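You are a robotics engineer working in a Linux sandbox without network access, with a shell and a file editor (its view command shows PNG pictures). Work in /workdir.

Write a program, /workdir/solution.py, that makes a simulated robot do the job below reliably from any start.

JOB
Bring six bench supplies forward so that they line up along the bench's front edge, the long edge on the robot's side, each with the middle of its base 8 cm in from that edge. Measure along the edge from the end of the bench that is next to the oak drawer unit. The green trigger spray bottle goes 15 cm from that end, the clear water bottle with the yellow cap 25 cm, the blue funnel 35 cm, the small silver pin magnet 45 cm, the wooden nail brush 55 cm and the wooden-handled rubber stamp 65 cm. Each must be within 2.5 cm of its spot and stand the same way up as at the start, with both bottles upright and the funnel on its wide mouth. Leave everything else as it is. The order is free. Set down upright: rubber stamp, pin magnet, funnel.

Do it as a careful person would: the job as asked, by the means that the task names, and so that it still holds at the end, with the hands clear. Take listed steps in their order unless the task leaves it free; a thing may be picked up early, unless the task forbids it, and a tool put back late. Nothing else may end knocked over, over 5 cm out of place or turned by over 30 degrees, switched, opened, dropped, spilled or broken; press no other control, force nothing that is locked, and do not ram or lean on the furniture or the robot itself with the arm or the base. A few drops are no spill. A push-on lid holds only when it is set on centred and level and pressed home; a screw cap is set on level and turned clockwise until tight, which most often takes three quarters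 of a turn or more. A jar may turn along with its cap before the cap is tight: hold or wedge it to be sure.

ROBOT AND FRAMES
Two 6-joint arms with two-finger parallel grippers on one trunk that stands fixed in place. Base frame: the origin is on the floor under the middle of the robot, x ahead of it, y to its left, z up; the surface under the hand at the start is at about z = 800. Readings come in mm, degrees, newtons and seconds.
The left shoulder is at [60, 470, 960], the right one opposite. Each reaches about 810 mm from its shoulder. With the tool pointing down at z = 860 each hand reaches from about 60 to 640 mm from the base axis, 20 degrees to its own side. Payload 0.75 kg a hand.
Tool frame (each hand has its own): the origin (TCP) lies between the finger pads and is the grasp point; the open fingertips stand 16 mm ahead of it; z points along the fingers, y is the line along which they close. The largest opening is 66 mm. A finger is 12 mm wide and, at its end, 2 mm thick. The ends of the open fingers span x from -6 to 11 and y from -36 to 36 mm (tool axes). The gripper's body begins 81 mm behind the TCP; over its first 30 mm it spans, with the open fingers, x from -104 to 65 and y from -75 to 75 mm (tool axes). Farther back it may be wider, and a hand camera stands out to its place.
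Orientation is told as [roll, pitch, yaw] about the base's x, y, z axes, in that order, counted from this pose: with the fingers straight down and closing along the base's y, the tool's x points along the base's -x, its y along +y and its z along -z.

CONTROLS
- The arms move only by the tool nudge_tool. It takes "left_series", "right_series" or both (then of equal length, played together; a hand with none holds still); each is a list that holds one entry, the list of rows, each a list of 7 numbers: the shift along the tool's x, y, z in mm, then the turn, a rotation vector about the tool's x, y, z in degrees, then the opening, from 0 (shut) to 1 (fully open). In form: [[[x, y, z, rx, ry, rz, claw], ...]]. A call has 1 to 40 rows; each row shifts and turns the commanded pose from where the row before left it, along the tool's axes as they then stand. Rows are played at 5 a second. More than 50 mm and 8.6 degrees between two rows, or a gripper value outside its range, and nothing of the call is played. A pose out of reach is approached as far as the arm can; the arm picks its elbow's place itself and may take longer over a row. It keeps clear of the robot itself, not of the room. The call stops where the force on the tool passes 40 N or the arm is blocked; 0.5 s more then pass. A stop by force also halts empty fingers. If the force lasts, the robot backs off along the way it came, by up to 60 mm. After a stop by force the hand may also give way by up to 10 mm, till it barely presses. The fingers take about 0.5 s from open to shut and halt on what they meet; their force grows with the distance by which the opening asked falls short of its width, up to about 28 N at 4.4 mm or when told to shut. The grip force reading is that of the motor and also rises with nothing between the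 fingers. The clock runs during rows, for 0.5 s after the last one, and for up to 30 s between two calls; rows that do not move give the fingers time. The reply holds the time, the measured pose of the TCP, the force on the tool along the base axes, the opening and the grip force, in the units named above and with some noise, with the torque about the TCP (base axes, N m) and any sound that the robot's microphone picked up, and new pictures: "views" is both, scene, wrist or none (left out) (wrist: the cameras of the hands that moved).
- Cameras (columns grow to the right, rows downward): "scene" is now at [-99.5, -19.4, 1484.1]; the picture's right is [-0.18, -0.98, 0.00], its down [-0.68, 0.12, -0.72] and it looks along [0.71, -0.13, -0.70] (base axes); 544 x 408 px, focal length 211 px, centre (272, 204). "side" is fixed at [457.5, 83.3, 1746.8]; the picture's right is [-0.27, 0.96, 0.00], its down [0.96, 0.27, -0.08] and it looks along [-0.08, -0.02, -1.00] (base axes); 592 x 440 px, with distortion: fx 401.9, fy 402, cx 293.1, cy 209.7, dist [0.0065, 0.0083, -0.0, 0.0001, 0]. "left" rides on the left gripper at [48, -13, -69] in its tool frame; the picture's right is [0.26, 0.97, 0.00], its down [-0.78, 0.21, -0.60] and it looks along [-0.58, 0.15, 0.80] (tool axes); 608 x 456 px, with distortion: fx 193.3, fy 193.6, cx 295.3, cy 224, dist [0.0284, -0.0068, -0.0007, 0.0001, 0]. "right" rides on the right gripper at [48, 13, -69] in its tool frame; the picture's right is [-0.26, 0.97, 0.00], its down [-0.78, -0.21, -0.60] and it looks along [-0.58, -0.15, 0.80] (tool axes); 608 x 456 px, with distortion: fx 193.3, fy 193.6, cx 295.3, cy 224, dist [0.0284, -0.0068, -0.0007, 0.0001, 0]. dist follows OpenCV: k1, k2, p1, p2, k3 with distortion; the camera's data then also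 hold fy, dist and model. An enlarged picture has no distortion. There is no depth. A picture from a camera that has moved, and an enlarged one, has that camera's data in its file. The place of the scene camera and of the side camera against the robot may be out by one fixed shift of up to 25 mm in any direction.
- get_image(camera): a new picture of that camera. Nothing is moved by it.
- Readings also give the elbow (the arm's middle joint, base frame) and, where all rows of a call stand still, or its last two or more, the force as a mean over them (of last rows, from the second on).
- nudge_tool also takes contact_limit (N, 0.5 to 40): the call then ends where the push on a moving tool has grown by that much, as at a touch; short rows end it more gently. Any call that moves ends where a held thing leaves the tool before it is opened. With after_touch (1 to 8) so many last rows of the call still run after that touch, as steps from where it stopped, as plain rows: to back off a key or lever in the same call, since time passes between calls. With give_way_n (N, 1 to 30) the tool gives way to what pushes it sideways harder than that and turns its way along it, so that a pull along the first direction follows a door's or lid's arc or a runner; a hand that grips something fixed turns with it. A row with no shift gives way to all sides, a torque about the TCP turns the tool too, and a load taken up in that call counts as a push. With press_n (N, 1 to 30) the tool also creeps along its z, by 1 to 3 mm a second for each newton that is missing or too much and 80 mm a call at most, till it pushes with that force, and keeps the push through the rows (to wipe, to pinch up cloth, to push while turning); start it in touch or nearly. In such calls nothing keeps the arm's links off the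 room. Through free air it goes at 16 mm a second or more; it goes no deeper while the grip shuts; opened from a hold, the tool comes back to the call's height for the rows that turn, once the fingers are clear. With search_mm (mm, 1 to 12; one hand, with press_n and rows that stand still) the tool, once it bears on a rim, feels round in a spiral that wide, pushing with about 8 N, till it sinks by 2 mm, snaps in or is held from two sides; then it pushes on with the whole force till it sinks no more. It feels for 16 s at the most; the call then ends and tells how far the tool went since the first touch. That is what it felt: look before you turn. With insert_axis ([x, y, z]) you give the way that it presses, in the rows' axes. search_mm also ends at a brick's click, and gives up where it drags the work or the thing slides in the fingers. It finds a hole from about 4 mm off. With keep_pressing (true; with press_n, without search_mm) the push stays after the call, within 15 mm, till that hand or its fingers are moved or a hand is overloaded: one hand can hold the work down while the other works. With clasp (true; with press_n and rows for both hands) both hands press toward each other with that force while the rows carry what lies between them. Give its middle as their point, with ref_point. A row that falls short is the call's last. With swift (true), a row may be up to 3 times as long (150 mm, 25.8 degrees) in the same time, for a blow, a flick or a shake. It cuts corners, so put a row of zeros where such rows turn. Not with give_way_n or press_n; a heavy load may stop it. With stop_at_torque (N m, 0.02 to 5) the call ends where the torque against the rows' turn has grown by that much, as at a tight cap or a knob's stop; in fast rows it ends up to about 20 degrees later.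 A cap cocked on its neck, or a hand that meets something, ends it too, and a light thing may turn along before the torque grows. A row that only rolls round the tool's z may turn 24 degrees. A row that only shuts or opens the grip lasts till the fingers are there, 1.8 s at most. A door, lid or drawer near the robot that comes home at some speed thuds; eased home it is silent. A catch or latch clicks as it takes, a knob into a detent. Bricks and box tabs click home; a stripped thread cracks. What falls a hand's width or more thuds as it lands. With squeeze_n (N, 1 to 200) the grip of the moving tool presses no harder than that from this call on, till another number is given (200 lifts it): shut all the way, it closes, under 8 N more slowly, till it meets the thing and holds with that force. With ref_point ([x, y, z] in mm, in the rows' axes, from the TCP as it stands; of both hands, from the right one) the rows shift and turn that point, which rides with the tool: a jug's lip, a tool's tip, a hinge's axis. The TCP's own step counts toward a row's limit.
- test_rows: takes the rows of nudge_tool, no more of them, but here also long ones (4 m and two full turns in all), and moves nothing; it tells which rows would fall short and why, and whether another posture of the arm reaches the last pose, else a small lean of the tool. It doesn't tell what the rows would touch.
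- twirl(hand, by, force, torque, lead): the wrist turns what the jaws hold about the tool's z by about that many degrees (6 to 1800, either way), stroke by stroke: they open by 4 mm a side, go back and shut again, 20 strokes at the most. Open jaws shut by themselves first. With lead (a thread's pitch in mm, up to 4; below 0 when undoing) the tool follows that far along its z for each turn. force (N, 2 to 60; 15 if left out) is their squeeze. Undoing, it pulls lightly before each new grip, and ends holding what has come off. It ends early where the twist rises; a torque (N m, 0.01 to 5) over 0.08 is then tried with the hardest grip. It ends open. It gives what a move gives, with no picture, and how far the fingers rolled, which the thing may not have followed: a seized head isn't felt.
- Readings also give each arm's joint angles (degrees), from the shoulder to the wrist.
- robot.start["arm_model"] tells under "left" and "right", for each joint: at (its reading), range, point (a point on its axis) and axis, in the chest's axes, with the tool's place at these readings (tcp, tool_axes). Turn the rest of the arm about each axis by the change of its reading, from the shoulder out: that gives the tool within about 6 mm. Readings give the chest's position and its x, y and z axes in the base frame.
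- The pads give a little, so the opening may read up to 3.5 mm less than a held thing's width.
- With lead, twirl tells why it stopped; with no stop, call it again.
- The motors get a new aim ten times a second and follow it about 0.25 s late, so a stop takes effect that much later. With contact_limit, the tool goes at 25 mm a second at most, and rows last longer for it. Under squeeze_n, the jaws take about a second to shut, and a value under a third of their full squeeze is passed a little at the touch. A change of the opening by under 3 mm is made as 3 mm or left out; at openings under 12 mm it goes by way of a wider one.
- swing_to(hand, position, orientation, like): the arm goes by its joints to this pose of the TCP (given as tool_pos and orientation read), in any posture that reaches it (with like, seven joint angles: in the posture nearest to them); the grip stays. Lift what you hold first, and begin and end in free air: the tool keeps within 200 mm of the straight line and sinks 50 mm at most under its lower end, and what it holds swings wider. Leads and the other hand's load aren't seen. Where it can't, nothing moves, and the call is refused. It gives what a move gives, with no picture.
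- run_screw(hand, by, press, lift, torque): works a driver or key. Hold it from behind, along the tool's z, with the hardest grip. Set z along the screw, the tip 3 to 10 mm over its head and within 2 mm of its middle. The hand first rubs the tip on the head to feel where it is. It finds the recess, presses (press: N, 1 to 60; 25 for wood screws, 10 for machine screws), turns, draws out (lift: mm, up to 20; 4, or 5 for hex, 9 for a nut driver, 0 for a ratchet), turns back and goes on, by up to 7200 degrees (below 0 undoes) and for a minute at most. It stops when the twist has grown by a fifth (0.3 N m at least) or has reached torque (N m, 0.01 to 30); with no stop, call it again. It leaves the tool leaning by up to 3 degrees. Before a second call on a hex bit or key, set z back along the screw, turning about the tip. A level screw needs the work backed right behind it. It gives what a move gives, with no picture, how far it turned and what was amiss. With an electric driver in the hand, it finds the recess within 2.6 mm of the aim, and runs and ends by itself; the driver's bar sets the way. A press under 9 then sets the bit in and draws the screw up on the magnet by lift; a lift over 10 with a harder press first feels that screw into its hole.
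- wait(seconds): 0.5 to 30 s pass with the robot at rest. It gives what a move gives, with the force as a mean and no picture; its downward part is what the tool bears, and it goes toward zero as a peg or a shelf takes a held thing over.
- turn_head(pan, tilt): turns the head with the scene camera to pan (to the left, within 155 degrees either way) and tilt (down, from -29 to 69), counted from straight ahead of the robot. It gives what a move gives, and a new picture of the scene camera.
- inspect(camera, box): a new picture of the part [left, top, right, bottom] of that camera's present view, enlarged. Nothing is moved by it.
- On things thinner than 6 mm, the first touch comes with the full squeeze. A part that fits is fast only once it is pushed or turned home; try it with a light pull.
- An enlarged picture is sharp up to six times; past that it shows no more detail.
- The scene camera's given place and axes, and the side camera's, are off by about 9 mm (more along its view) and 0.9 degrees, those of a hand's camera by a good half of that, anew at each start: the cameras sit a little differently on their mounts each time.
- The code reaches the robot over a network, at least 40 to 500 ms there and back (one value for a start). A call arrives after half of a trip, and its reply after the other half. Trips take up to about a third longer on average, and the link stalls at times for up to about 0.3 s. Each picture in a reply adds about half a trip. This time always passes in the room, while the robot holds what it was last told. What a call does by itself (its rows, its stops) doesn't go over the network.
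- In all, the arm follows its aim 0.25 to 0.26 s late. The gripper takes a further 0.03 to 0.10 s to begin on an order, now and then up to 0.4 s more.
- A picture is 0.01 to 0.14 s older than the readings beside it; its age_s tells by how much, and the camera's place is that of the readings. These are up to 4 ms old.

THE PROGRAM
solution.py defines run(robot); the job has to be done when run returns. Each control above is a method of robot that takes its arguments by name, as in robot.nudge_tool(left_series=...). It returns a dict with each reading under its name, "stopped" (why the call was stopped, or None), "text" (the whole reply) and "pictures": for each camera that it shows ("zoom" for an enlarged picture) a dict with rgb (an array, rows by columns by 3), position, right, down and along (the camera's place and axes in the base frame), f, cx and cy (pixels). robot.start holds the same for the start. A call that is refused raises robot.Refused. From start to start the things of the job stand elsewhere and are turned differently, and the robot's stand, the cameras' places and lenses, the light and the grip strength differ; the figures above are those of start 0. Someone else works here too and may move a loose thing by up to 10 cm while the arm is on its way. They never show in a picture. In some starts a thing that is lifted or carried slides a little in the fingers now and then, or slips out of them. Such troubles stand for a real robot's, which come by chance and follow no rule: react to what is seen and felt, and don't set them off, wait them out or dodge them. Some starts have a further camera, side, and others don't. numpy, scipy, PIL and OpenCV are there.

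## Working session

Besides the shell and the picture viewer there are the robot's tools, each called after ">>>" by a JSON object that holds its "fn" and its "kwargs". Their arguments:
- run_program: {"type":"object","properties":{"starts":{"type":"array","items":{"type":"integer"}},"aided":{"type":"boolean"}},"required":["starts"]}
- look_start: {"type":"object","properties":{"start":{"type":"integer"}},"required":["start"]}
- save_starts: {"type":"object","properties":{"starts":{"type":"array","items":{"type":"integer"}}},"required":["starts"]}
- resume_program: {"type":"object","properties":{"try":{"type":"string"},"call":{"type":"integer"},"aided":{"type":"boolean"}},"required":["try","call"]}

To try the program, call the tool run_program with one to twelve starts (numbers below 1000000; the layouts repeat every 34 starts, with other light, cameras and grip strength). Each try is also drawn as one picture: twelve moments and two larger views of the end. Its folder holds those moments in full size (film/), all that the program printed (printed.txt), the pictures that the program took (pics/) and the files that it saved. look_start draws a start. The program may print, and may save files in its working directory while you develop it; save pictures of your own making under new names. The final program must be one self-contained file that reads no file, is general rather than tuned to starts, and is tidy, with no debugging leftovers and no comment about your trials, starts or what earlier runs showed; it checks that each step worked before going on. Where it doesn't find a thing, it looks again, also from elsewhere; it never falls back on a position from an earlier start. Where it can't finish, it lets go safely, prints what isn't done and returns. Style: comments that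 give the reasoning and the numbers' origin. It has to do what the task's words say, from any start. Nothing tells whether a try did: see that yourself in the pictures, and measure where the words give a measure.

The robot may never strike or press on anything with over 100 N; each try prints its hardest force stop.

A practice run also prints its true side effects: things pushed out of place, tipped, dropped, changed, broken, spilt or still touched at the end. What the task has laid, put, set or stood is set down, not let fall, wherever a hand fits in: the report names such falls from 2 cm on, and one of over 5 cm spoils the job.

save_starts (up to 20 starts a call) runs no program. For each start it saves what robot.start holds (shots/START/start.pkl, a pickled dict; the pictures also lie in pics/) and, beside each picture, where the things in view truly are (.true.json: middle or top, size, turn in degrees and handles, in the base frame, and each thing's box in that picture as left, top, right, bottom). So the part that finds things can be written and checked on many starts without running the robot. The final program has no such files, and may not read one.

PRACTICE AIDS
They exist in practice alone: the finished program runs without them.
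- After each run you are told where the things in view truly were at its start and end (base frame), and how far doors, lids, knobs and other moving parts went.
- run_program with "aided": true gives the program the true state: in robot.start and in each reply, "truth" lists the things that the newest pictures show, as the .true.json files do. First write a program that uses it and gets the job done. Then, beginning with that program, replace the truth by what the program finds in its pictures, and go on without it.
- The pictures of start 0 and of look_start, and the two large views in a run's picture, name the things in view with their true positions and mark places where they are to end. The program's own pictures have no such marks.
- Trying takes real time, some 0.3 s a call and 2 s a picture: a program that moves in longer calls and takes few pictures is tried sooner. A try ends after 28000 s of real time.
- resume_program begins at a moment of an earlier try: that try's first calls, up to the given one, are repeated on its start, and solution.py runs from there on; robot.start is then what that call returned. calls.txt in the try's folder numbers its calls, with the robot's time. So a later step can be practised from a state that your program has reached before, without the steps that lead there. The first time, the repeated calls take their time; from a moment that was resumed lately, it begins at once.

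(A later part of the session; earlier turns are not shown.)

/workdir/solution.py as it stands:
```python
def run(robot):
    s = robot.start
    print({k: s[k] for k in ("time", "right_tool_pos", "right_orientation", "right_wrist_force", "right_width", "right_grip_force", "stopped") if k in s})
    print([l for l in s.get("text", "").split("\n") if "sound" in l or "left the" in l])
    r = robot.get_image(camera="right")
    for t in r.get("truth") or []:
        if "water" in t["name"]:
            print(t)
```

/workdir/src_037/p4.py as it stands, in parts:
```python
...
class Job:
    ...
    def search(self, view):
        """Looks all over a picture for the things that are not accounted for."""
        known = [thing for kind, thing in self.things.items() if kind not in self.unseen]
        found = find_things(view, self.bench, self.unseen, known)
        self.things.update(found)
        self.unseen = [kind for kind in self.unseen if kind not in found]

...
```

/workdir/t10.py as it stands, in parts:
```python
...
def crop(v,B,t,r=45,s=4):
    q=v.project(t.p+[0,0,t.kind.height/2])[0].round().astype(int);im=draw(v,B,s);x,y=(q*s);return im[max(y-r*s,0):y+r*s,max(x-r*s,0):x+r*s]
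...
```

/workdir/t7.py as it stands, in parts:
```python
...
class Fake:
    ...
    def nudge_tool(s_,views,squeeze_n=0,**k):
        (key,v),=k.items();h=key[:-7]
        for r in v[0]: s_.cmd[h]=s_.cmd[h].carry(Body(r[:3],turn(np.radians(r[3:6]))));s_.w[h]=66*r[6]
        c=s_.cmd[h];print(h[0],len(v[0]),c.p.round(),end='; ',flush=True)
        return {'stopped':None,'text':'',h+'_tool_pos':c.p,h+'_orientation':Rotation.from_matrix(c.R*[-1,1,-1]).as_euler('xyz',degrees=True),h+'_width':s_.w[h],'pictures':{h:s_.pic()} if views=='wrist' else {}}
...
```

>>> {"fn": "resume_program", "kwargs": {"try": "035_start9194", "call": 99, "aided": true}}

```text
start 9194: the program ran to its end; ended at 158 s after 1 calls; force stops 0; side effects: water bottle was dropped, not set down; water bottle was let fall 5 cm into its place; picture: runs/042_start9194/film.png
truly, at the start (base frame, mm): nail brush middle [390.0, 12.0, 817.0], turned -90.0 degrees; laminate bench middle [810.0, 700.0, 400.0], turned -90.0 degrees; rubber stamp middle [676.0, 272.0, 839.0], turned -90.0 degrees; steel pin magnet middle [617.0, 253.0, 813.0], turned -26.0 degrees; trigger spray bottle middle [538.0, -265.0, 912.0], turned -90.0 degrees; water bottle middle [465.0, -112.0, 906.0], turned 179.0 degrees; funnel middle [650.0, 70.0, 862.0], turned -90.0 degrees; lid middle [465.0, -112.0, 1010.0], turned 179.0 degrees; spray bottle trigger middle [538.0, -234.0, 980.0], turned to -0.0 degrees (shut 0.0, open 20.0)
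truly, at the end (base frame, mm): nail brush middle [353.0, 147.0, 817.0], turned -90.0 degrees; laminate bench middle [810.0, 700.0, 400.0], turned -90.0 degrees; rubber stamp middle [676.0, 272.0, 839.0], turned -90.0 degrees; steel pin magnet middle [617.0, 253.0, 813.0], turned -26.0 degrees; trigger spray bottle middle [538.0, -265.0, 912.0], turned -90.0 degrees; water bottle middle [315.0, -131.0, 968.0], turned -161.0 degrees; funnel middle [650.0, 70.0, 862.0], turned -90.0 degrees; lid middle [316.0, -143.0, 1071.0], turned -161.0 degrees; spray bottle trigger middle [538.0, -234.0, 980.0], turned to -0.0 degrees (shut 0.0, open 20.0); big amethyst cluster middle [612.0, 477.0, 829.0], turned -90.0 degrees; pale amethyst middle [659.0, 459.0, 829.0], turned -90.0 degrees; long dark amethyst middle [655.0, 509.0, 824.0], turned -90.0 degrees; small dark amethyst middle [683.0, 451.0, 818.0], turned -90.0 degrees
truly, parts that move: spray bottle trigger turns from 0 (shut) to 20 (open) degrees: -0 at the start, -0 to -0 on the way, -0 at the end
{'time': 157.7, 'right_tool_pos': [321.9, -160.5, 1068.2], 'right_orientation': [-3.6, -30.0, 10.6], 'right_wrist_force': [1.0, 0.8, -13.8], 'right_width': 61.5, 'right_grip_force': 0.1, 'stopped': None}
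[]
{'name': 'water bottle', 'centre': [314.0, -131.0, 968.0], 'size': [64.0, 64.0, 213.0], 'yaw': -161.0, 'tilt': 6, 'foot_top_z': [858.0, 1078.0]}
```

```bash
cd /workdir && ls runs/04[0-2]_start9194/pics runs/042_start9194/film && python3 - <<'E'
from PIL import Image, ImageDraw
import glob
W=Image.new('RGB',(600*3,900))
for i,r in enumerate(['040','041','042']):
    f=sorted(glob.glob('runs/%s_start9194/pics/*_right.png'%r))[-1]
    im=Image.open(f).convert('RGB')
    W.paste(im.resize((600,450)),(600*i,0))
    W.paste(im.crop((200,120,400,270)).resize((600,450),Image.LANCZOS),(600*i,450))
W.save('/tmp/m.png')
E
```

```text
runs/040_start9194/pics:
121_right.json
121_right.png

runs/041_start9194/pics:
123_right.json
123_right.png

runs/042_start9194/film:
00_146s.png
01_146s.png
02_146s.png
03_155s.png
04_155s.png
05_155s.png
06_155s.png
07_155s.png
08_155s.png
09_158s.png
10_158s.png
11_158s.png

runs/042_start9194/pics:
124_right.json
124_right.png
```

View /tmp/m.png

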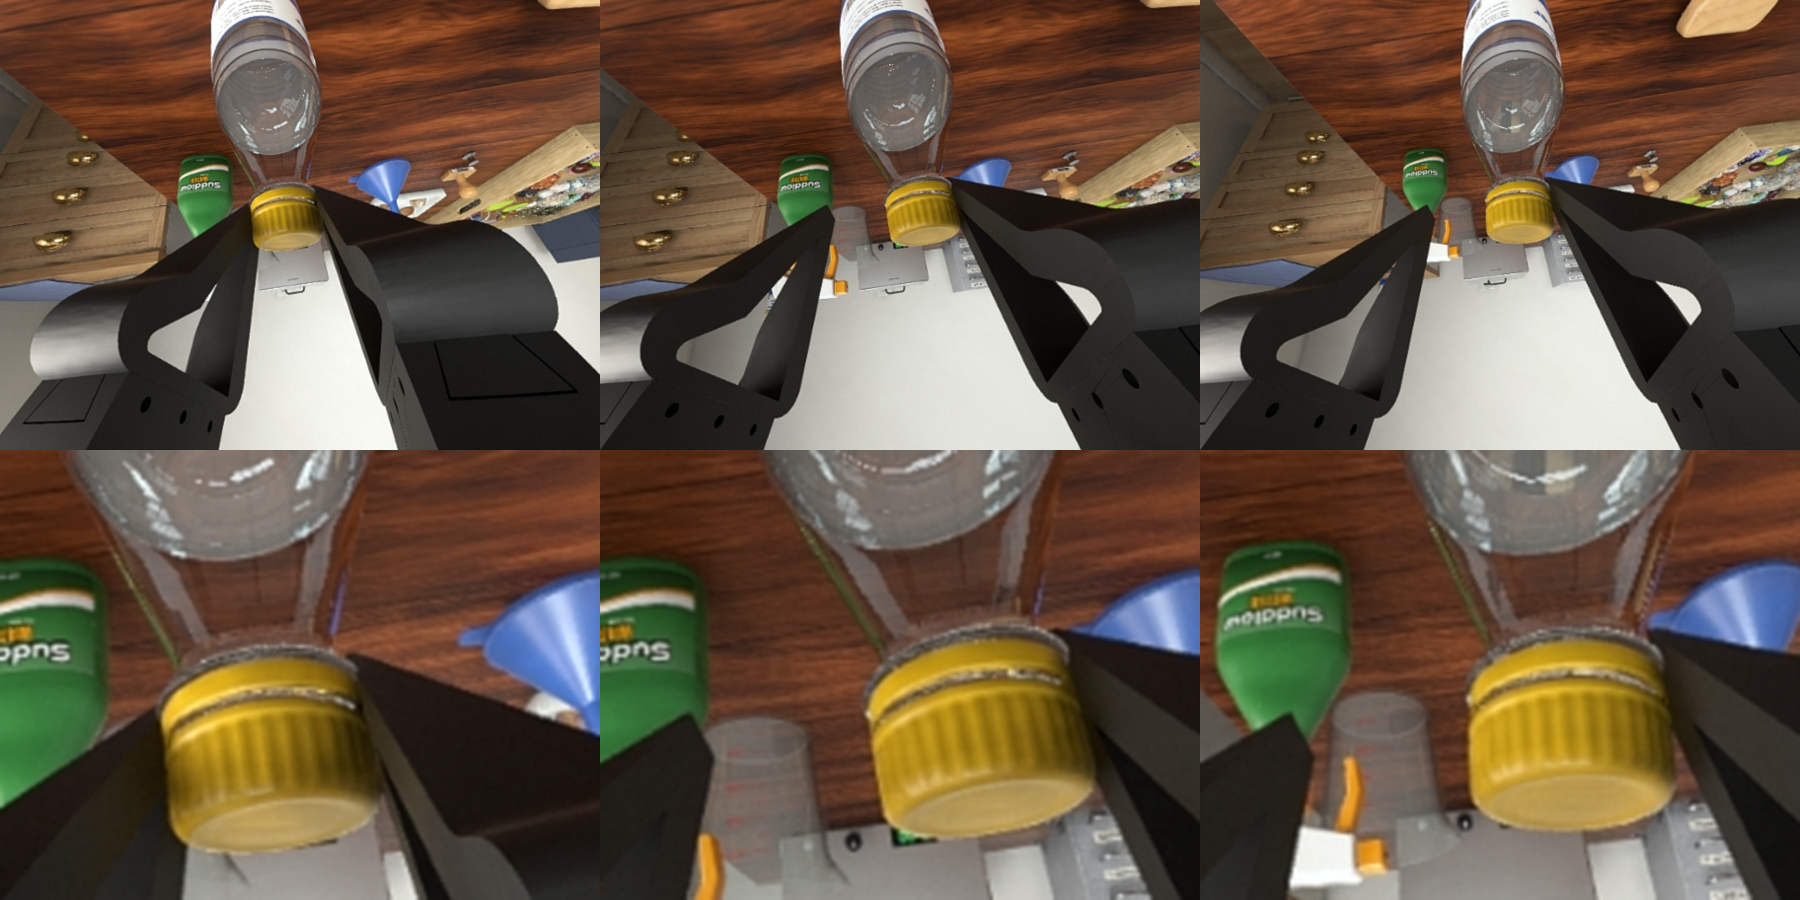

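```bash
cd /workdir && cat > probe.py <<'E'
import numpy as np
from scipy.spatial.transform import Rotation
def show(robot, label, r):
    t = [t for t in (robot.get_image(camera="right").get("truth") or []) if "water" in t["name"]]
    print(label, r["right_tool_pos"], "F", r["right_wrist_force"], "w", r["right_width"], r["right_grip_force"], "|", t and (t[0]["centre"], t[0]["yaw"], t[0]["tilt"], t[0]["foot_top_z"]))
def go(robot, last, shift=(0, 0, 0), twist=(0, 0, 0), w=62, n=3, **k):
    R = Rotation.from_euler("xyz", last["right_orientation"], degrees=True).as_matrix() * [-1, 1, -1]
    row = [*(np.array(shift) @ R / n), *(np.array(twist) @ R / n), w / 66]
    return robot.nudge_tool(right_series=[[[float(v) for v in row]] * n], views="none", **k)
def run(robot):
    r = robot.start
    show(robot, "start", r)
    for label, k in STEPS:
        r = go(robot, r, **k)
        show(robot, label, r)
E
(cat probe.py; echo 'STEPS=[("open",dict(squeeze_n=200))]') > solution.py
```

```text
(no output)
```

>>> {"fn": "resume_program", "kwargs": {"try": "035_start9194", "call": 86, "aided": true}}

```text
start 9194: the program ran to its end; ended at 136 s after 3 calls; force stops 0; side effects: none; picture: runs/043_start9194/film.png
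truly, at the start (base frame, mm): nail brush middle [390.0, 12.0, 817.0], turned -90.0 degrees; laminate bench middle [810.0, 700.0, 400.0], turned -90.0 degrees; rubber stamp middle [676.0, 272.0, 839.0], turned -90.0 degrees; steel pin magnet middle [617.0, 253.0, 813.0], turned -26.0 degrees; trigger spray bottle middle [538.0, -265.0, 912.0], turned -90.0 degrees; water bottle middle [465.0, -112.0, 906.0], turned 179.0 degrees; funnel middle [650.0, 70.0, 862.0], turned -90.0 degrees; lid middle [465.0, -112.0, 1010.0], turned 179.0 degrees; spray bottle trigger middle [538.0, -234.0, 980.0], turned to -0.0 degrees (shut 0.0, open 20.0)
truly, at the end (base frame, mm): nail brush middle [353.0, 147.0, 817.0], turned -90.0 degrees; laminate bench middle [810.0, 700.0, 400.0], turned -90.0 degrees; rubber stamp middle [676.0, 272.0, 839.0], turned -90.0 degrees; steel pin magnet middle [617.0, 253.0, 813.0], turned -26.0 degrees; trigger spray bottle middle [538.0, -265.0, 912.0], turned -90.0 degrees; water bottle middle [465.0, -112.0, 906.0], turned 179.0 degrees; funnel middle [650.0, 70.0, 862.0], turned -90.0 degrees; lid middle [465.0, -112.0, 1010.0], turned 179.0 degrees; spray bottle trigger middle [538.0, -234.0, 980.0], turned to -0.0 degrees (shut 0.0, open 20.0); measuring jug middle [750.0, -270.0, 872.0], turned -90.0 degrees; big amethyst cluster middle [612.0, 477.0, 829.0], turned -90.0 degrees; pale amethyst middle [659.0, 459.0, 829.0], turned -90.0 degrees; long dark amethyst middle [655.0, 509.0, 824.0], turned -90.0 degrees; small dark amethyst middle [683.0, 451.0, 818.0], turned -90.0 degrees; alabaster slab middle [659.0, 570.0, 814.0], turned -90.0 degrees
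truly, parts that move: spray bottle trigger turns from 0 (shut) to 20 (open) degrees: -0 at the start, -0 to -0 on the way, -0 at the end
start [471.7, -113.3, 1004.8] F [5.1, 6.2, 3.4] w 62.1 0.1 | ([465.0, -112.0, 906.0], 179.0, 0, [800.0, 1013.0])
open [471.5, -113.3, 1004.6] F [2.8, 3.4, 0.1] w 62.1 0.0 | ([465.0, -112.0, 906.0], 179.0, 0, [800.0, 1013.0])
```

>>> {"fn": "resume_program", "kwargs": {"try": "035_start9194", "call": 95, "aided": true}}

```text
start 9194: the program ran to its end; ended at 150 s after 3 calls; force stops 0; side effects: water bottle/cap is still touched; picture: runs/044_start9194/film.png
truly, at the start (base frame, mm): nail brush middle [390.0, 12.0, 817.0], turned -90.0 degrees; laminate bench middle [810.0, 700.0, 400.0], turned -90.0 degrees; rubber stamp middle [676.0, 272.0, 839.0], turned -90.0 degrees; steel pin magnet middle [617.0, 253.0, 813.0], turned -26.0 degrees; trigger spray bottle middle [538.0, -265.0, 912.0], turned -90.0 degrees; water bottle middle [465.0, -112.0, 906.0], turned 179.0 degrees; funnel middle [650.0, 70.0, 862.0], turned -90.0 degrees; lid middle [465.0, -112.0, 1010.0], turned 179.0 degrees; spray bottle trigger middle [538.0, -234.0, 980.0], turned to -0.0 degrees (shut 0.0, open 20.0)
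truly, at the end (base frame, mm): nail brush middle [353.0, 147.0, 817.0], turned -90.0 degrees; laminate bench middle [810.0, 700.0, 400.0], turned -90.0 degrees; rubber stamp middle [676.0, 272.0, 839.0], turned -90.0 degrees; steel pin magnet middle [617.0, 253.0, 813.0], turned -26.0 degrees; trigger spray bottle middle [538.0, -265.0, 912.0], turned -90.0 degrees; water bottle middle [355.0, -118.0, 909.0], turned -170.0 degrees; funnel middle [650.0, 70.0, 862.0], turned -90.0 degrees; lid middle [354.0, -137.0, 1011.0], turned -170.0 degrees; spray bottle trigger middle [538.0, -234.0, 980.0], turned to -0.0 degrees (shut 0.0, open 20.0); big amethyst cluster middle [612.0, 477.0, 829.0], turned -90.0 degrees; pale amethyst middle [659.0, 459.0, 829.0], turned -90.0 degrees; long dark amethyst middle [655.0, 509.0, 824.0], turned -90.0 degrees; measuring jug middle [750.0, -270.0, 872.0], turned -90.0 degrees; small dark amethyst middle [683.0, 451.0, 818.0], turned -90.0 degrees
truly, parts that move: spray bottle trigger turns from 0 (shut) to 20 (open) degrees: -0 at the start, -0 to -0 on the way, -0 at the end
start [360.5, -154.8, 1012.4] F [-0.1, 0.5, 3.5] w 28.5 26.7 | ([352.0, -152.0, 914.0], 180.0, 0, [807.0, 1020.0])
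open [361.5, -154.6, 1012.8] F [0.7, -1.6, 1.7] w 61.8 0.1 | ([355.0, -118.0, 909.0], -170.0, 11, [797.0, 1020.0])
```

>>> {"fn": "resume_program", "kwargs": {"try": "035_start9194", "call": 96, "aided": true}}

```text
start 9194: the program ran to its end; ended at 152 s after 3 calls; force stops 0; side effects: none; picture: runs/045_start9194/film.png
truly, at the start (base frame, mm): nail brush middle [390.0, 12.0, 817.0], turned -90.0 degrees; laminate bench middle [810.0, 700.0, 400.0], turned -90.0 degrees; rubber stamp middle [676.0, 272.0, 839.0], turned -90.0 degrees; steel pin magnet middle [617.0, 253.0, 813.0], turned -26.0 degrees; trigger spray bottle middle [538.0, -265.0, 912.0], turned -90.0 degrees; water bottle middle [465.0, -112.0, 906.0], turned 179.0 degrees; funnel middle [650.0, 70.0, 862.0], turned -90.0 degrees; lid middle [465.0, -112.0, 1010.0], turned 179.0 degrees; spray bottle trigger middle [538.0, -234.0, 980.0], turned to -0.0 degrees (shut 0.0, open 20.0)
truly, at the end (base frame, mm): nail brush middle [353.0, 147.0, 817.0], turned -90.0 degrees; laminate bench middle [810.0, 700.0, 400.0], turned -90.0 degrees; rubber stamp middle [676.0, 272.0, 839.0], turned -90.0 degrees; steel pin magnet middle [617.0, 253.0, 813.0], turned -26.0 degrees; trigger spray bottle middle [538.0, -265.0, 912.0], turned -90.0 degrees; water bottle middle [353.0, -151.0, 907.0], turned -180.0 degrees; funnel middle [650.0, 70.0, 862.0], turned -90.0 degrees; lid middle [353.0, -151.0, 1010.0], turned -180.0 degrees; spray bottle trigger middle [538.0, -234.0, 980.0], turned to -0.0 degrees (shut 0.0, open 20.0); big amethyst cluster middle [612.0, 477.0, 829.0], turned -90.0 degrees; pale amethyst middle [659.0, 459.0, 829.0], turned -90.0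 degrees; long dark amethyst middle [655.0, 509.0, 824.0], turned -90.0 degrees; measuring jug middle [750.0, -270.0, 872.0], turned -90.0 degrees; small dark amethyst middle [683.0, 451.0, 818.0], turned -90.0 degrees
truly, parts that move: spray bottle trigger turns from 0 (shut) to 20 (open) degrees: -0 at the start, -0 to -0 on the way, -0 at the end
start [362.1, -153.8, 1005.4] F [1.0, 2.3, 10.1] w 28.5 26.7 | ([353.0, -151.0, 907.0], 180.0, 1, [800.0, 1014.0])
open [362.3, -153.9, 1004.2] F [1.9, 0.8, 5.4] w 61.5 0.0 | ([352.0, -152.0, 907.0], -180.0, 0, [800.0, 1013.0])
```

>>> {"fn": "resume_program", "kwargs": {"try": "035_start9194", "call": 97, "aided": true}}

```text
start 9194: the program ran to its end; ended at 155 s after 3 calls; force stops 0; side effects: water bottle/cap is still touched; picture: runs/046_start9194/film.png
truly, at the start (base frame, mm): nail brush middle [390.0, 12.0, 817.0], turned -90.0 degrees; laminate bench middle [810.0, 700.0, 400.0], turned -90.0 degrees; rubber stamp middle [676.0, 272.0, 839.0], turned -90.0 degrees; steel pin magnet middle [617.0, 253.0, 813.0], turned -26.0 degrees; trigger spray bottle middle [538.0, -265.0, 912.0], turned -90.0 degrees; water bottle middle [465.0, -112.0, 906.0], turned 179.0 degrees; funnel middle [650.0, 70.0, 862.0], turned -90.0 degrees; lid middle [465.0, -112.0, 1010.0], turned 179.0 degrees; spray bottle trigger middle [538.0, -234.0, 980.0], turned to -0.0 degrees (shut 0.0, open 20.0)
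truly, at the end (base frame, mm): nail brush middle [353.0, 147.0, 817.0], turned -90.0 degrees; laminate bench middle [810.0, 700.0, 400.0], turned -90.0 degrees; rubber stamp middle [676.0, 272.0, 839.0], turned -90.0 degrees; steel pin magnet middle [617.0, 253.0, 813.0], turned -26.0 degrees; trigger spray bottle middle [538.0, -265.0, 912.0], turned -90.0 degrees; water bottle middle [354.0, -132.0, 907.0], turned -174.0 degrees; funnel middle [650.0, 70.0, 862.0], turned -90.0 degrees; lid middle [354.0, -133.0, 1010.0], turned -174.0 degrees; spray bottle trigger middle [538.0, -234.0, 980.0], turned to -0.0 degrees (shut 0.0, open 20.0); big amethyst cluster middle [612.0, 477.0, 829.0], turned -90.0 degrees; pale amethyst middle [659.0, 459.0, 829.0], turned -90.0 degrees; long dark amethyst middle [655.0, 509.0, 824.0], turned -90.0 degrees; measuring jug middle [750.0, -270.0, 872.0], turned -90.0 degrees; small dark amethyst middle [683.0, 451.0, 818.0], turned -90.0 degrees
truly, parts that move: spray bottle trigger turns from 0 (shut) to 20 (open) degrees: -0 at the start, -0 to -0 on the way, -0 at the end
start [363.1, -152.8, 1005.4] F [3.5, 6.9, 14.9] w 28.5 26.6 | ([354.0, -151.0, 907.0], -180.0, 1, [800.0, 1014.0])
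open [363.3, -152.7, 1005.2] F [2.6, 4.2, 2.9] w 61.8 0.2 | ([354.0, -132.0, 907.0], -174.0, 1, [800.0, 1014.0])
```

```bash
cd /workdir && ls runs/*/dev.txt | wc -l && python3 - <<'E'
import glob,re
import numpy as np
aim={'spray':145,'water':247,'funne':356,'rubbe':650,'nail ':550,'pin m':453}
res={k:[] for k in aim}
for f in sorted(glob.glob('runs/*/dev.txt')):
    mv=None;bad=False;dest=None
    for l in open(f):
        if l.startswith('MOVE'):
            mv=l.split(' ',2)[2][:5];bad=False;ml=l
        if 'TROUBLE' in l: bad=True
        if l.startswith('survey') and mv:
            m=re.search(re.escape(mv)+r' \[\s*(-?\d+)\s+(-?\d+)\]',l)
            if m and not bad:
                e=np.array([int(m[1])-80,int(m[2])-aim[mv]])
                res[mv].append((np.hypot(*e),f.split('/')[1],e,ml.strip()))
            mv=None
for k,v in res.items():
    d=np.array([x[0] for x in v]); print(k,len(d),np.histogram(d,[0,3,6,9,12,15,20,30,60,1000])[0])
for x in sorted(res['water'],key=lambda x:-x[0])[:40]: print(x[1],x[2],x[3])
E
```

```text
81
spray 95 [28 32 11  3  1  1  0  0 19]
water 86 [12 34 22  5  0  2  0  0 11]
funne 78 [33 38  5  0  0  1  0  0  1]
rubbe 76 [31 38  6  0  0  0  0  0  1]
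nail  76 [40 32  3  1  0  0  0  0  0]
pin m 73 [51 21  0  0  0  1  0  0  0]
012_start720 [226 144] MOVE@186 t297 water bottle left [ 643.    49.8 1007.   -60.    70. ] -> [ 419.8  -56.9 1037.   -90.    70. ] cost 8.3
012_start618 [219 133] MOVE@199 t346 water bottle left [ 610.7   58.9 1007.   -60.    70. ] -> [ 384.3  -46.5 1037.   -90.    70. ] cost 8.8
026_start3075 [196  92] MOVE@233 t401 water bottle right [ 565.8  -10.4 1007.    50.    60. ] -> [ 368.5 -105.2 1042.   -20.    60. ] cost 4.4
008_start3 [191 101] MOVE@103 t165 water bottle left [ 558.7  -20.4 1007.   -50.    50. ] -> [ 357.3 -119.  1037.   -90.    50. ] cost 1.6
008_start3 [186 100] MOVE@241 t382 water bottle left [ 541.8  -15.4 1007.   -70.    50. ] -> [ 357.3 -119.  1037.   -90.    50. ] cost 1.5
008_start3 [185 100] MOVE@210 t334 water bottle left [ 547.4  -14.7 1007.   -70.    50. ] -> [ 357.3 -119.  1037.   -90.    50. ] cost 1.6
012_start15 [180  91] MOVE@145 t261 water bottle right [ 601.5    1.7 1007.    30.    60. ] -> [ 404.5  -94.9 1037.   -20.    60. ] cost 3.7
026_start3075 [172 100] MOVE@271 t461 water bottle right [ 564.5  -12.  1007.    20.    70. ] -> [ 368.5 -105.2 1042.   -30.    70. ] cost 4.8
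012_start15 [159 113] MOVE@180 t353 water bottle right [ 584.6    0.1 1007.    60.    60. ] -> [ 404.5  -94.9 1037.   -10.    60. ] cost 4.2
026_start3075 [157 107] MOVE@307 t519 water bottle left [ 541.3   -3.5 1007.   -30.    60. ] -> [ 368.5 -105.2 1042.   -30.    60. ] cost 3.1
018_start1035 [167  75] MOVE@295 t386 water bottle left [ 604.8  -21.1 1007.   -40.    60. ] -> [ 408.5 -118.6 1037.   -20.    60. ] cost 7.3
018_start1025 [  4 -19] MOVE@122 t205 water bottle left [ 566.6  -22.  1007.   -20.    70. ] -> [ 366.3 -118.9 1037.   -20.    70. ] cost 2.8
018_start1037 [  5 -16] MOVE@218 t400 water bottle left [ 630.5    5.6 1007.   -20.    80. ] -> [ 363.2  -63.1 1037.    10.    80. ] cost 12.7
025_start3085 [  4 -11] MOVE@102 t163 water bottle right [ 560.2  -59.8 1007.    20.    50. ] -> [ 360.1 -159.  1042.    20.    50. ] cost 1.8
026_start3088 [ -2 -11] MOVE@65 t101 water bottle right [ 560.6  -62.2 1007.    20.    50. ] -> [ 362.1 -155.7 1042.    20.    50. ] cost 1.6
026_start3090 [ -1 -11] MOVE@203 t313 water bottle right [ 551.6  -22.5 1007.    20.    60. ] -> [ 358.1  -62.9 1042.   -20.    60. ] cost 2.8
011_start416 [ 9 -6] MOVE@127 t206 water bottle left [ 498.8   51.7 1007.   -40.    40. ] -> [ 297.9  -45.7 1037.   -50.    40. ] cost 1.5
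012_start16 [  2 -10] MOVE@128 t248 water bottle right [ 549.4  -24.4 1007.    40.    50. ] -> [ 348.1 -119.3 1037.   -10.    50. ] cost 5.9
010_start4 [ 4 -8] MOVE@29 t48 water bottle right [ 545.8  -80.  1007.    30.    50. ] -> [ 347.7 -176.7 1037.    20.    50. ] cost 1.4
025_start3066 [7 5] MOVE@180 t309 water bottle left [ 635.4   51.8 1007.   -50.    60. ] -> [ 410.   -53.1 1042.  -110.    60. ] cost 7.7
026_start3075 [ 7 -5] MOVE@347 t581 water bottle left [ 525.6    3.5 1007.   -60.    60. ] -> [ 368.5 -105.2 1042.   -80.    60. ] cost 2.8
027_start4095 [5 7] MOVE@211 t360 water bottle left [ 596.8  -20.3 1007.   -40.    60. ] -> [ 400.6 -114.7 1042.  -100.    60. ] cost 9.0
018_start1035 [ 6 -6] MOVE@338 t436 water bottle right [ 574.8  -39.5 1007.    20.    60. ] -> [ 408.5 -118.6 1037.   -30.    60. ] cost 3.1
027_start4129 [8 2] MOVE@259 t423 water bottle left [ 594.5  -16.3 1007.   -40.    60. ] -> [ 397.6 -111.  1042.  -100.    60. ] cost 9.6
010_start7 [ 1 -8] MOVE@32 t54 water bottle right [ 509.7  -51.  1007.    40.    40. ] -> [ 311.6 -148.3 1037.    30.    40. ] cost 1.0
012_start720 [8 1] MOVE@232 t393 water bottle left [ 643.4   93.6 1007.   -30.    50. ] -> [ 419.8  -56.9 1037.   -40.    50. ] cost 6.6
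011_start517 [ 0 -8] MOVE@29 t49 water bottle right [ 498.8  -63.1 1007.    40.    40. ] -> [ 299.6 -159.7 1037.    30.    40. ] cost 1.0
011_start113 [ 6 -5] MOVE@93 t154 water bottle right [ 549.     3.3 1007.    40.    50. ] -> [ 352.5  -94.6 1037.   -10.    50. ] cost 2.1
011_start821 [-1 -7] MOVE@29 t48 water bottle right [ 532.2  -23.8 1007.    40.    50. ] -> [ 334.8 -121.5 1037.    20.    50. ] cost 1.8
011_start214 [7 0] MOVE@29 t52 water bottle right [ 385.8 -110.  1007.    20.    30. ] -> [ 303.  -165.6 1037.    20.    30. ] cost 0.6
012_start13 [7 0] MOVE@63 t111 water bottle right [ 483.5  -30.9 1007.    40.    40. ] -> [ 342.   -86.5 1037.    40.    40. ] cost 0.9
019_start2068 [-3 -6] MOVE@95 t160 water bottle right [ 563.3  -37.7 1007.    40.    50. ] -> [ 364.8 -136.1 1037.    20.    50. ] cost 1.8
027_start4101 [ 6 -3] MOVE@250 t363 water bottle left [ 643.8   29.6 1007.   -30.    60. ] -> [ 426.1  -59.9 1042.  -110.    60. ] cost 5.6
008_start3 [ 5 -4] MOVE@277 t436 water bottle left [ 543.3  -15.1 1007.   -70.    50. ] -> [ 357.3 -119.  1037.   -90.    50. ] cost 1.6
010_start6 [-4 -5] MOVE@208 t328 water bottle left [ 625.7   55.5 1007.   -60.    70. ] -> [ 407.1  -52.8 1122.   -90.    70. ] cost 13.4
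019_start2057 [ 2 -6] MOVE@205 t315 water bottle left [ 597.2   -3.9 1007.   -60.    80. ] -> [ 331.2  -67.7 1037.  -130.    80. ] cost 9.3
019_start2071 [-2 -6] MOVE@73 t104 water bottle left [ 564.4   32.1 1007.   -20.    50. ] -> [ 364.   -61.9 1037.   -10.    50. ] cost 1.7
027_start4108 [ 2 -6] MOVE@69 t116 water bottle right [ 545.9  -72.3 1007.    20.    50. ] -> [ 345.5 -167.5 1042.    20.    50. ] cost 1.6
009_start1 [-1 -6] MOVE@144 t290 water bottle right [ 552.   -45.8 1007.    30.    50. ] -> [ 334.8 -145.  1037.   -10.    50. ] cost 1.8
026_start3089 [ 0 -6] MOVE@98 t156 water bottle right [ 528.5  -59.8 1007.    30.    40. ] -> [ 328.8 -154.6 1042.    30.    40. ] cost 1.0
```

```bash
cd /workdir && (cat probe.py; echo 'STEPS=[("ease",dict(w=0,squeeze_n=5,n=6)),("open",dict(squeeze_n=200))]') > solution.py
```

```text
(no output)
```

>>> {"fn": "resume_program", "kwargs": {"try": "035_start9194", "call": 97, "aided": true}}

```text
start 9194: the program ran to its end; ended at 156 s after 5 calls; force stops 0; side effects: none; picture: runs/047_start9194/film.png
truly, at the start (base frame, mm): nail brush middle [390.0, 12.0, 817.0], turned -90.0 degrees; laminate bench middle [810.0, 700.0, 400.0], turned -90.0 degrees; rubber stamp middle [676.0, 272.0, 839.0], turned -90.0 degrees; steel pin magnet middle [617.0, 253.0, 813.0], turned -26.0 degrees; trigger spray bottle middle [538.0, -265.0, 912.0], turned -90.0 degrees; water bottle middle [465.0, -112.0, 906.0], turned 179.0 degrees; funnel middle [650.0, 70.0, 862.0], turned -90.0 degrees; lid middle [465.0, -112.0, 1010.0], turned 179.0 degrees; spray bottle trigger middle [538.0, -234.0, 980.0], turned to -0.0 degrees (shut 0.0, open 20.0)
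truly, at the end (base frame, mm): nail brush middle [353.0, 147.0, 817.0], turned -90.0 degrees; laminate bench middle [810.0, 700.0, 400.0], turned -90.0 degrees; rubber stamp middle [676.0, 272.0, 839.0], turned -90.0 degrees; steel pin magnet middle [617.0, 253.0, 813.0], turned -26.0 degrees; trigger spray bottle middle [538.0, -265.0, 912.0], turned -90.0 degrees; water bottle middle [353.0, -152.0, 906.0], turned -180.0 degrees; funnel middle [650.0, 70.0, 862.0], turned -90.0 degrees; lid middle [353.0, -152.0, 1010.0], turned -180.0 degrees; spray bottle trigger middle [538.0, -234.0, 980.0], turned to -0.0 degrees (shut 0.0, open 20.0); big amethyst cluster middle [612.0, 477.0, 829.0], turned -90.0 degrees; pale amethyst middle [659.0, 459.0, 829.0], turned -90.0 degrees; long dark amethyst middle [655.0, 509.0, 824.0], turned -90.0 degrees; measuring jug middle [750.0, -270.0, 872.0], turned -90.0 degrees; small dark amethyst middle [683.0, 451.0, 818.0], turned -90.0 degrees
truly, parts that move: spray bottle trigger turns from 0 (shut) to 20 (open) degrees: -0 at the start, -0 to -0 on the way, -0 at the end
start [363.1, -152.8, 1005.4] F [3.5, 6.9, 14.9] w 28.5 26.6 | ([354.0, -151.0, 907.0], -180.0, 1, [800.0, 1014.0])
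ease [362.6, -152.6, 1004.8] F [3.6, 5.7, 12.2] w 28.5 6.1 | ([353.0, -150.0, 907.0], -180.0, 1, [800.0, 1014.0])
open [359.7, -153.2, 1000.6] F [0.9, 2.7, 6.2] w 62.4 0.0 | ([353.0, -152.0, 906.0], -180.0, 0, [800.0, 1013.0])
```

```bash
cd /workdir && (cat probe.py; echo 'STEPS=[("w%d"%w,dict(w=w,squeeze_n=200)) for w in (29,33,37,41,45,53,62)]') > solution.py
```

```text
(no output)
```

>>> {"fn": "resume_program", "kwargs": {"try": "035_start9194", "call": 97, "aided": true}}

```text
start 9194: the program ran to its end; ended at 165 s after 15 calls; force stops 0; side effects: none; picture: runs/048_start9194/film.png
truly, at the start (base frame, mm): nail brush middle [390.0, 12.0, 817.0], turned -90.0 degrees; laminate bench middle [810.0, 700.0, 400.0], turned -90.0 degrees; rubber stamp middle [676.0, 272.0, 839.0], turned -90.0 degrees; steel pin magnet middle [617.0, 253.0, 813.0], turned -26.0 degrees; trigger spray bottle middle [538.0, -265.0, 912.0], turned -90.0 degrees; water bottle middle [465.0, -112.0, 906.0], turned 179.0 degrees; funnel middle [650.0, 70.0, 862.0], turned -90.0 degrees; lid middle [465.0, -112.0, 1010.0], turned 179.0 degrees; spray bottle trigger middle [538.0, -234.0, 980.0], turned to -0.0 degrees (shut 0.0, open 20.0)
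truly, at the end (base frame, mm): nail brush middle [353.0, 147.0, 817.0], turned -90.0 degrees; laminate bench middle [810.0, 700.0, 400.0], turned -90.0 degrees; rubber stamp middle [676.0, 272.0, 839.0], turned -90.0 degrees; steel pin magnet middle [617.0, 253.0, 813.0], turned -26.0 degrees; trigger spray bottle middle [538.0, -265.0, 912.0], turned -90.0 degrees; water bottle middle [355.0, -143.0, 906.0], turned -178.0 degrees; funnel middle [650.0, 70.0, 862.0], turned -90.0 degrees; lid middle [355.0, -143.0, 1010.0], turned -178.0 degrees; spray bottle trigger middle [538.0, -234.0, 980.0], turned to -0.0 degrees (shut 0.0, open 20.0); big amethyst cluster middle [612.0, 477.0, 829.0], turned -90.0 degrees; pale amethyst middle [659.0, 459.0, 829.0], turned -90.0 degrees; long dark amethyst middle [655.0, 509.0, 824.0], turned -90.0 degrees; measuring jug middle [750.0, -270.0, 872.0], turned -90.0 degrees; small dark amethyst middle [683.0, 451.0, 818.0], turned -90.0 degrees
truly, parts that move: spray bottle trigger turns from 0 (shut) to 20 (open) degrees: -0 at the start, -0 to -0 on the way, -0 at the end
start [363.1, -152.8, 1005.4] F [3.5, 6.9, 14.9] w 28.5 26.6 | ([354.0, -151.0, 907.0], -180.0, 1, [800.0, 1014.0])
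w29 [363.5, -152.7, 1005.4] F [2.8, 4.5, 3.2] w 29.1 1.2 | ([355.0, -147.0, 907.0], -179.0, 2, [800.0, 1015.0])
w33 [363.5, -152.6, 1005.3] F [2.0, 3.2, 3.2] w 33.0 0.0 | ([355.0, -146.0, 907.0], -179.0, 1, [800.0, 1014.0])
w37 [363.5, -152.6, 1005.2] F [1.8, 3.5, 3.6] w 37.2 0.3 | ([355.0, -144.0, 907.0], -179.0, 1, [800.0, 1014.0])
w41 [363.8, -152.7, 1005.5] F [-0.1, -2.4, -1.7] w 41.1 0.2 | ([355.0, -144.0, 907.0], -179.0, 0, [800.0, 1013.0])
w45 [362.9, -152.3, 1005.0] F [-2.6, -2.4, -1.2] w 45.3 0.0 | ([355.0, -143.0, 906.0], -178.0, 0, [800.0, 1013.0])
w53 [363.2, -152.4, 1005.1] F [0.1, 3.6, 2.2] w 53.1 0.0 | ([355.0, -143.0, 906.0], -178.0, 0, [800.0, 1013.0])
w62 [363.4, -152.6, 1005.0] F [2.0, 4.1, 4.2] w 62.1 0.1 | ([355.0, -143.0, 906.0], -178.0, 0, [800.0, 1013.0])
```

```bash
cd /workdir && (cat probe.py; echo 'STEPS=[("back",dict(shift=(-8,-1.5,1))) for w in range(5)]+[("up",dict(shift=(0,0,10))) for w in range(3)]') > solution.py
```

```text
(no output)
```

>>> {"fn": "resume_program", "kwargs": {"try": "035_start9194", "call": 98, "aided": true}}

```text
start 9194: the program ran to its end; ended at 167 s after 17 calls; force stops 0; side effects: none; picture: runs/049_start9194/film.png
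truly, at the start (base frame, mm): nail brush middle [390.0, 12.0, 817.0], turned -90.0 degrees; laminate bench middle [810.0, 700.0, 400.0], turned -90.0 degrees; rubber stamp middle [676.0, 272.0, 839.0], turned -90.0 degrees; steel pin magnet middle [617.0, 253.0, 813.0], turned -26.0 degrees; trigger spray bottle middle [538.0, -265.0, 912.0], turned -90.0 degrees; water bottle middle [465.0, -112.0, 906.0], turned 179.0 degrees; funnel middle [650.0, 70.0, 862.0], turned -90.0 degrees; lid middle [465.0, -112.0, 1010.0], turned 179.0 degrees; spray bottle trigger middle [538.0, -234.0, 980.0], turned to -0.0 degrees (shut 0.0, open 20.0)
truly, at the end (base frame, mm): nail brush middle [353.0, 147.0, 817.0], turned -90.0 degrees; laminate bench middle [810.0, 700.0, 400.0], turned -90.0 degrees; rubber stamp middle [676.0, 272.0, 839.0], turned -90.0 degrees; steel pin magnet middle [617.0, 253.0, 813.0], turned -26.0 degrees; trigger spray bottle middle [538.0, -265.0, 912.0], turned -90.0 degrees; water bottle middle [353.0, -131.0, 906.0], turned -173.0 degrees; funnel middle [650.0, 70.0, 862.0], turned -90.0 degrees; lid middle [353.0, -131.0, 1010.0], turned -173.0 degrees; spray bottle trigger middle [538.0, -234.0, 980.0], turned to -0.0 degrees (shut 0.0, open 20.0); big amethyst cluster middle [612.0, 477.0, 829.0], turned -90.0 degrees; pale amethyst middle [659.0, 459.0, 829.0], turned -90.0 degrees; long dark amethyst middle [655.0, 509.0, 824.0], turned -90.0 degrees; small dark amethyst middle [683.0, 451.0, 818.0], turned -90.0 degrees
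truly, parts that move: spray bottle trigger turns from 0 (shut) to 20 (open) degrees: -0 at the start, -0 to -0 on the way, -0 at the end
start [363.4, -152.7, 1005.4] F [2.2, 3.4, 2.8] w 61.8 0.2 | ([354.0, -132.0, 907.0], -173.0, 1, [800.0, 1014.0])
back [353.3, -153.3, 995.0] F [6.8, 9.0, 2.2] w 61.8 0.1 | ([353.0, -131.0, 906.0], -173.0, 0, [800.0, 1013.0])
back [345.8, -153.8, 989.5] F [9.7, 12.4, -1.3] w 61.5 0.1 | ([353.0, -131.0, 906.0], -173.0, 0, [800.0, 1013.0])
back [337.9, -155.9, 990.9] F [9.7, 13.8, -0.9] w 61.5 0.0 | ([353.0, -131.0, 906.0], -173.0, 0, [800.0, 1013.0])
back [330.5, -156.8, 991.1] F [8.3, 12.9, 0.2] w 61.5 0.0 | ([353.0, -131.0, 906.0], -173.0, 0, [800.0, 1013.0])
back [322.3, -158.5, 993.8] F [9.1, 14.0, -0.5] w 61.5 0.0 | ([353.0, -131.0, 906.0], -173.0, 0, [800.0, 1013.0])
up [319.7, -161.9, 998.5] F [0.9, 0.6, -10.4] w 61.5 0.0 | ([353.0, -131.0, 906.0], -173.0, 0, [800.0, 1013.0])
up [320.0, -161.4, 1009.1] F [0.5, 0.2, -8.7] w 61.5 0.1 | ([353.0, -131.0, 906.0], -173.0, 0, [800.0, 1013.0])
up [319.3, -162.3, 1017.9] F [0.6, -0.1, -9.4] w 61.5 0.0 | ([353.0, -131.0, 906.0], -173.0, 0, [800.0, 1013.0])
```

```bash
cd /workdir && cat > probe2.py <<'E'
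import numpy as np
from scipy.spatial.transform import Rotation
def truth(robot):
    t = [t for t in (robot.get_image(camera="right").get("truth") or []) if "water" in t["name"]][0]
    return np.array(t["centre"]), t["yaw"], t["tilt"]
class H:
    def __init__(s, robot): s.robot, s.r, s.w = robot, robot.start, 62
    @property
    def p(s): return np.array(s.r["right_tool_pos"])
    def go(s, shift=(0, 0, 0), w=None, n=3, **k):
        if w is not None: s.w = w
        R = Rotation.from_euler("xyz", s.r["right_orientation"], degrees=True).as_matrix() * [-1, 1, -1]
        row = [*(np.array(shift, float) @ R / n), 0, 0, 0, s.w / 66]
        s.r = s.robot.nudge_tool(right_series=[[[float(v) for v in row]] * n], views="none", **k)
    def to(s, p, tol=1.0, n=6):
        for _ in range(n):
            if np.linalg.norm(p - s.p) < tol: break
            s.go(p - s.p)
def run(robot):
    h = H(robot); rng = np.random.default_rng(SEED)
    c, yaw, _ = truth(robot); off = h.p - [c[0], c[1], 0]
    out = open("cyc.txt", "w")
    for i in range(N):
        mode, want = plan(i, rng)
        base = np.array([c[0], c[1], 0]) + off
        h.to(base + want)
        got = h.p - base
        h.go(w=0, squeeze_n=28)
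        p0 = h.p
        h.go((0, 0, 28), n=4); up = h.p[2] - p0[2]
        for _ in range(8):
            if h.p[2] - p0[2] < AIR: break
            h.go((0, 0, -(h.p[2] - p0[2] - AIR + 2)))
        p1 = h.p; w = h.r["right_width"]
        if mode == "ease": h.go(w=0, squeeze_n=5)
        if mode == "step": h.go(w=w + 5, squeeze_n=200)
        h.go(w=62, squeeze_n=200)
        h.go(n=8)
        c1, yaw1, tilt = truth(robot)
        d = (c1 - c)[:2] - (p1 - p0)[:2]
        print(i, mode, "off", got.round(1), "w", w, "up %.0f end %.1f" % (up, p1[2] - p0[2]), "moved", d.round(), "yaw", yaw, "->", yaw1, "tilt", tilt, "CAUGHT" if abs(d[1]) > 6 else "", file=out, flush=True)
        if tilt > 20: break
        if abs(d[1]) > 6:
            h.go((-10, 0, -6)); h.go((-8, 0, 0)); h.go(n=8)
            c1, yaw1, tilt = truth(robot)
        c, yaw = c1, yaw1
E
(cat probe2.py; cat <<'E'
SEED, N, AIR = 0, 40, 3
def plan(i, rng):
    return "plain", np.array([rng.uniform(-4, 4), 0, rng.uniform(-5, 4)]) * (i > 0)
E
) > solution.py
```

```text
(no output)
```

>>> {"fn": "resume_program", "kwargs": {"try": "035_start9194", "call": 86, "aided": true}}

```text
start 9194: the program ran to its end; ended at 816 s after 505 calls; force stops 0; side effects: none; picture: runs/050_start9194/film.png
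truly, at the start (base frame, mm): nail brush middle [390.0, 12.0, 817.0], turned -90.0 degrees; laminate bench middle [810.0, 700.0, 400.0], turned -90.0 degrees; rubber stamp middle [676.0, 272.0, 839.0], turned -90.0 degrees; steel pin magnet middle [617.0, 253.0, 813.0], turned -26.0 degrees; trigger spray bottle middle [538.0, -265.0, 912.0], turned -90.0 degrees; water bottle middle [465.0, -112.0, 906.0], turned 179.0 degrees; funnel middle [650.0, 70.0, 862.0], turned -90.0 degrees; lid middle [465.0, -112.0, 1010.0], turned 179.0 degrees; spray bottle trigger middle [538.0, -234.0, 980.0], turned to -0.0 degrees (shut 0.0, open 20.0)
truly, at the end (base frame, mm): nail brush middle [353.0, 147.0, 817.0], turned -90.0 degrees; laminate bench middle [810.0, 700.0, 400.0], turned -90.0 degrees; rubber stamp middle [676.0, 272.0, 839.0], turned -90.0 degrees; steel pin magnet middle [617.0, 253.0, 813.0], turned -26.0 degrees; trigger spray bottle middle [538.0, -265.0, 912.0], turned -90.0 degrees; water bottle middle [396.0, -46.0, 906.0], turned -177.0 degrees; funnel middle [650.0, 70.0, 862.0], turned -90.0 degrees; lid middle [396.0, -46.0, 1010.0], turned -177.0 degrees; spray bottle trigger middle [538.0, -234.0, 980.0], turned to -0.0 degrees (shut 0.0, open 20.0); big amethyst cluster middle [612.0, 477.0, 829.0], turned -90.0 degrees; pale amethyst middle [659.0, 459.0, 829.0], turned -90.0 degrees; long dark amethyst middle [655.0, 509.0, 824.0], turned -90.0 degrees; measuring jug middle [750.0, -270.0, 872.0], turned -90.0 degrees; small dark amethyst middle [683.0, 451.0, 818.0], turned -90.0 degrees
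truly, parts that move: spray bottle trigger turns from 0 (shut) to 20 (open) degrees: -0 at the start, -0 to -0 on the way, -0 at the end
```

```bash
cd /workdir && cat $(ls -d runs/*_start9194 | tail -1)/cyc.txt
```

```text
0 plain off [0. 0. 0.] w 28.5 up 20 end 0.0 moved [-0.  0.] yaw 179.0 -> -179.0 tilt 0 
1 plain off [-3.4  0.6  0.4] w 29.4 up 19 end 0.6 moved [-1.  1.] yaw -179.0 -> -179.0 tilt 0 
2 plain off [2.7 0.2 0.4] w 27.9 up 14 end 0.7 moved [-1. -1.] yaw -179.0 -> -178.0 tilt 0 
3 plain off [0.7 1.3 2.8] w 29.1 up 17 end 2.1 moved [-1. -1.] yaw -178.0 -> -179.0 tilt 0 
4 plain off [0.2 0.4 6.3] w 30.3 up 17 end 1.4 moved [-0.  2.] yaw -179.0 -> -179.0 tilt 0 
5 plain off [ 1.9 -0.1 -5.3] w 27.0 up 13 end 1.5 moved [-4. 20.] yaw -179.0 -> 179.0 tilt 1 CAUGHT
6 plain off [ 2.1 -1.2 -9.6] w 28.5 up 20 end 1.2 moved [2. 2.] yaw 179.0 -> 178.0 tilt 0 
7 plain off [ 1.7  0.1 -5.8] w 27.3 up 15 end 2.4 moved [-1.  1.] yaw 178.0 -> 178.0 tilt 0 
8 plain off [ 3.2 -0.2  0.5] w 28.5 up 23 end 1.9 moved [-2.  0.] yaw 178.0 -> 178.0 tilt 0 
9 plain off [-0.9  0.2  1.4] w 29.4 up 20 end 2.7 moved [-1.  1.] yaw 178.0 -> 178.0 tilt 0 
10 plain off [-3.4  0.7 -0.9] w 28.2 up 16 end 0.5 moved [-2. -1.] yaw 178.0 -> 178.0 tilt 0 
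11 plain off [ 1.6 -0.3  1.4] w 29.1 up 21 end 2.4 moved [-0.  0.] yaw 178.0 -> 178.0 tilt 0 
12 plain off [ 0.4 -0.3 -2.1] w 28.2 up 20 end 0.9 moved [-1.  2.] yaw 178.0 -> 178.0 tilt 0 
13 plain off [ 3.9 -0.7  1.2] w 28.5 up 22 end 0.4 moved [-1.  0.] yaw 178.0 -> 178.0 tilt 0 
14 plain off [1.9 0.3 2.8] w 29.1 up 18 end 2.0 moved [-1. -0.] yaw 178.0 -> 178.0 tilt 0 
15 plain off [ 1.5  0.5 -1.6] w 27.9 up 16 end 2.5 moved [-2.  0.] yaw 178.0 -> 178.0 tilt 0 
16 plain off [-2.6  1.3  6.5] w 30.3 up 16 end -0.3 moved [-2.  1.] yaw 178.0 -> 178.0 tilt 0 
17 plain off [ 0.4  0.  -2.7] w 27.9 up 14 end 1.4 moved [-1. -1.] yaw 178.0 -> 179.0 tilt 0 
18 plain off [0.1 1.4 6.6] w 30.3 up 17 end 1.1 moved [0. 1.] yaw 179.0 -> 179.0 tilt 0 
19 plain off [ 3.2 -0.2 -1. ] w 27.0 up 13 end 2.3 moved [-0. -0.] yaw 179.0 -> 179.0 tilt 0 
20 plain off [0.2 0.1 0.4] w 28.8 up 18 end 0.6 moved [-1.  2.] yaw 179.0 -> 179.0 tilt 0 
21 plain off [ 0.7  0.3 -1.7] w 28.2 up 14 end 2.1 moved [-2. -1.] yaw 179.0 -> 179.0 tilt 0 
22 plain off [-0.8 -0.6  6. ] w 30.3 up 22 end 2.1 moved [-1.  2.] yaw 179.0 -> 179.0 tilt 0 
23 plain off [-2.8  0.4 -1.2] w 28.8 up 18 end 1.4 moved [-1. -0.] yaw 179.0 -> 179.0 tilt 0 
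24 plain off [-3.6  0.4  6.5] w 30.6 up 16 end 1.6 moved [0. 2.] yaw 179.0 -> 179.0 tilt 0 
25 plain off [ 2.3 -1.7 -4.7] w 27.3 up 18 end 2.7 moved [-0.  1.] yaw 179.0 -> 179.0 tilt 0 
26 plain off [ 3.9 -0.6 -6.6] w 27.0 up 15 end 1.3 moved [0. 3.] yaw 179.0 -> -179.0 tilt 0 
27 plain off [-1.5  0.9 -2.1] w 28.2 up 15 end 2.9 moved [-0.  1.] yaw -179.0 -> -179.0 tilt 0 
28 plain off [ 0.  -0.2  2. ] w 29.4 up 19 end 0.2 moved [0. 2.] yaw -179.0 -> -180.0 tilt 0 
29 plain off [-2.3  0.2 -4.9] w 27.6 up 18 end 0.0 moved [-2.  3.] yaw -180.0 -> -180.0 tilt 0 
30 plain off [ 0.1  0.2 -4. ] w 27.3 up 17 end 1.8 moved [-3.  1.] yaw -180.0 -> -178.0 tilt 0 
31 plain off [-3.2  1.5  1.8] w 29.4 up 17 end 2.8 moved [-1. -0.] yaw -178.0 -> -178.0 tilt 0 
32 plain off [-2.  -0.2  0.9] w 30.0 up 21 end 0.2 moved [-2. -1.] yaw -178.0 -> -178.0 tilt 0 
33 plain off [-2.4  0.5  8.4] w 30.3 up 20 end 0.4 moved [-0.  1.] yaw -178.0 -> -178.0 tilt 0 
34 plain off [-1.2 -0.4 -3.8] w 27.6 up 18 end 1.9 moved [-0.  2.] yaw -178.0 -> -177.0 tilt 0 
35 plain off [1.  1.4 1.2] w 28.5 up 13 end 2.7 moved [-1.  1.] yaw -177.0 -> -177.0 tilt 0 
36 plain off [-0.4  0.2  6.8] w 30.3 up 18 end 0.3 moved [-1. -1.] yaw -177.0 -> -177.0 tilt 0 
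37 plain off [-0.4  0.1  1.5] w 29.4 up 20 end 2.3 moved [-1. -1.] yaw -177.0 -> -177.0 tilt 0 
38 plain off [ 1.3 -0.9  6.4] w 30.3 up 23 end 0.7 moved [-1.  2.] yaw -177.0 -> -177.0 tilt 0 
39 plain off [ 3.4  0.5 -1.7] w 27.3 up 15 end 2.9 moved [-1.  2.] yaw -177.0 -> -177.0 tilt 0 
```

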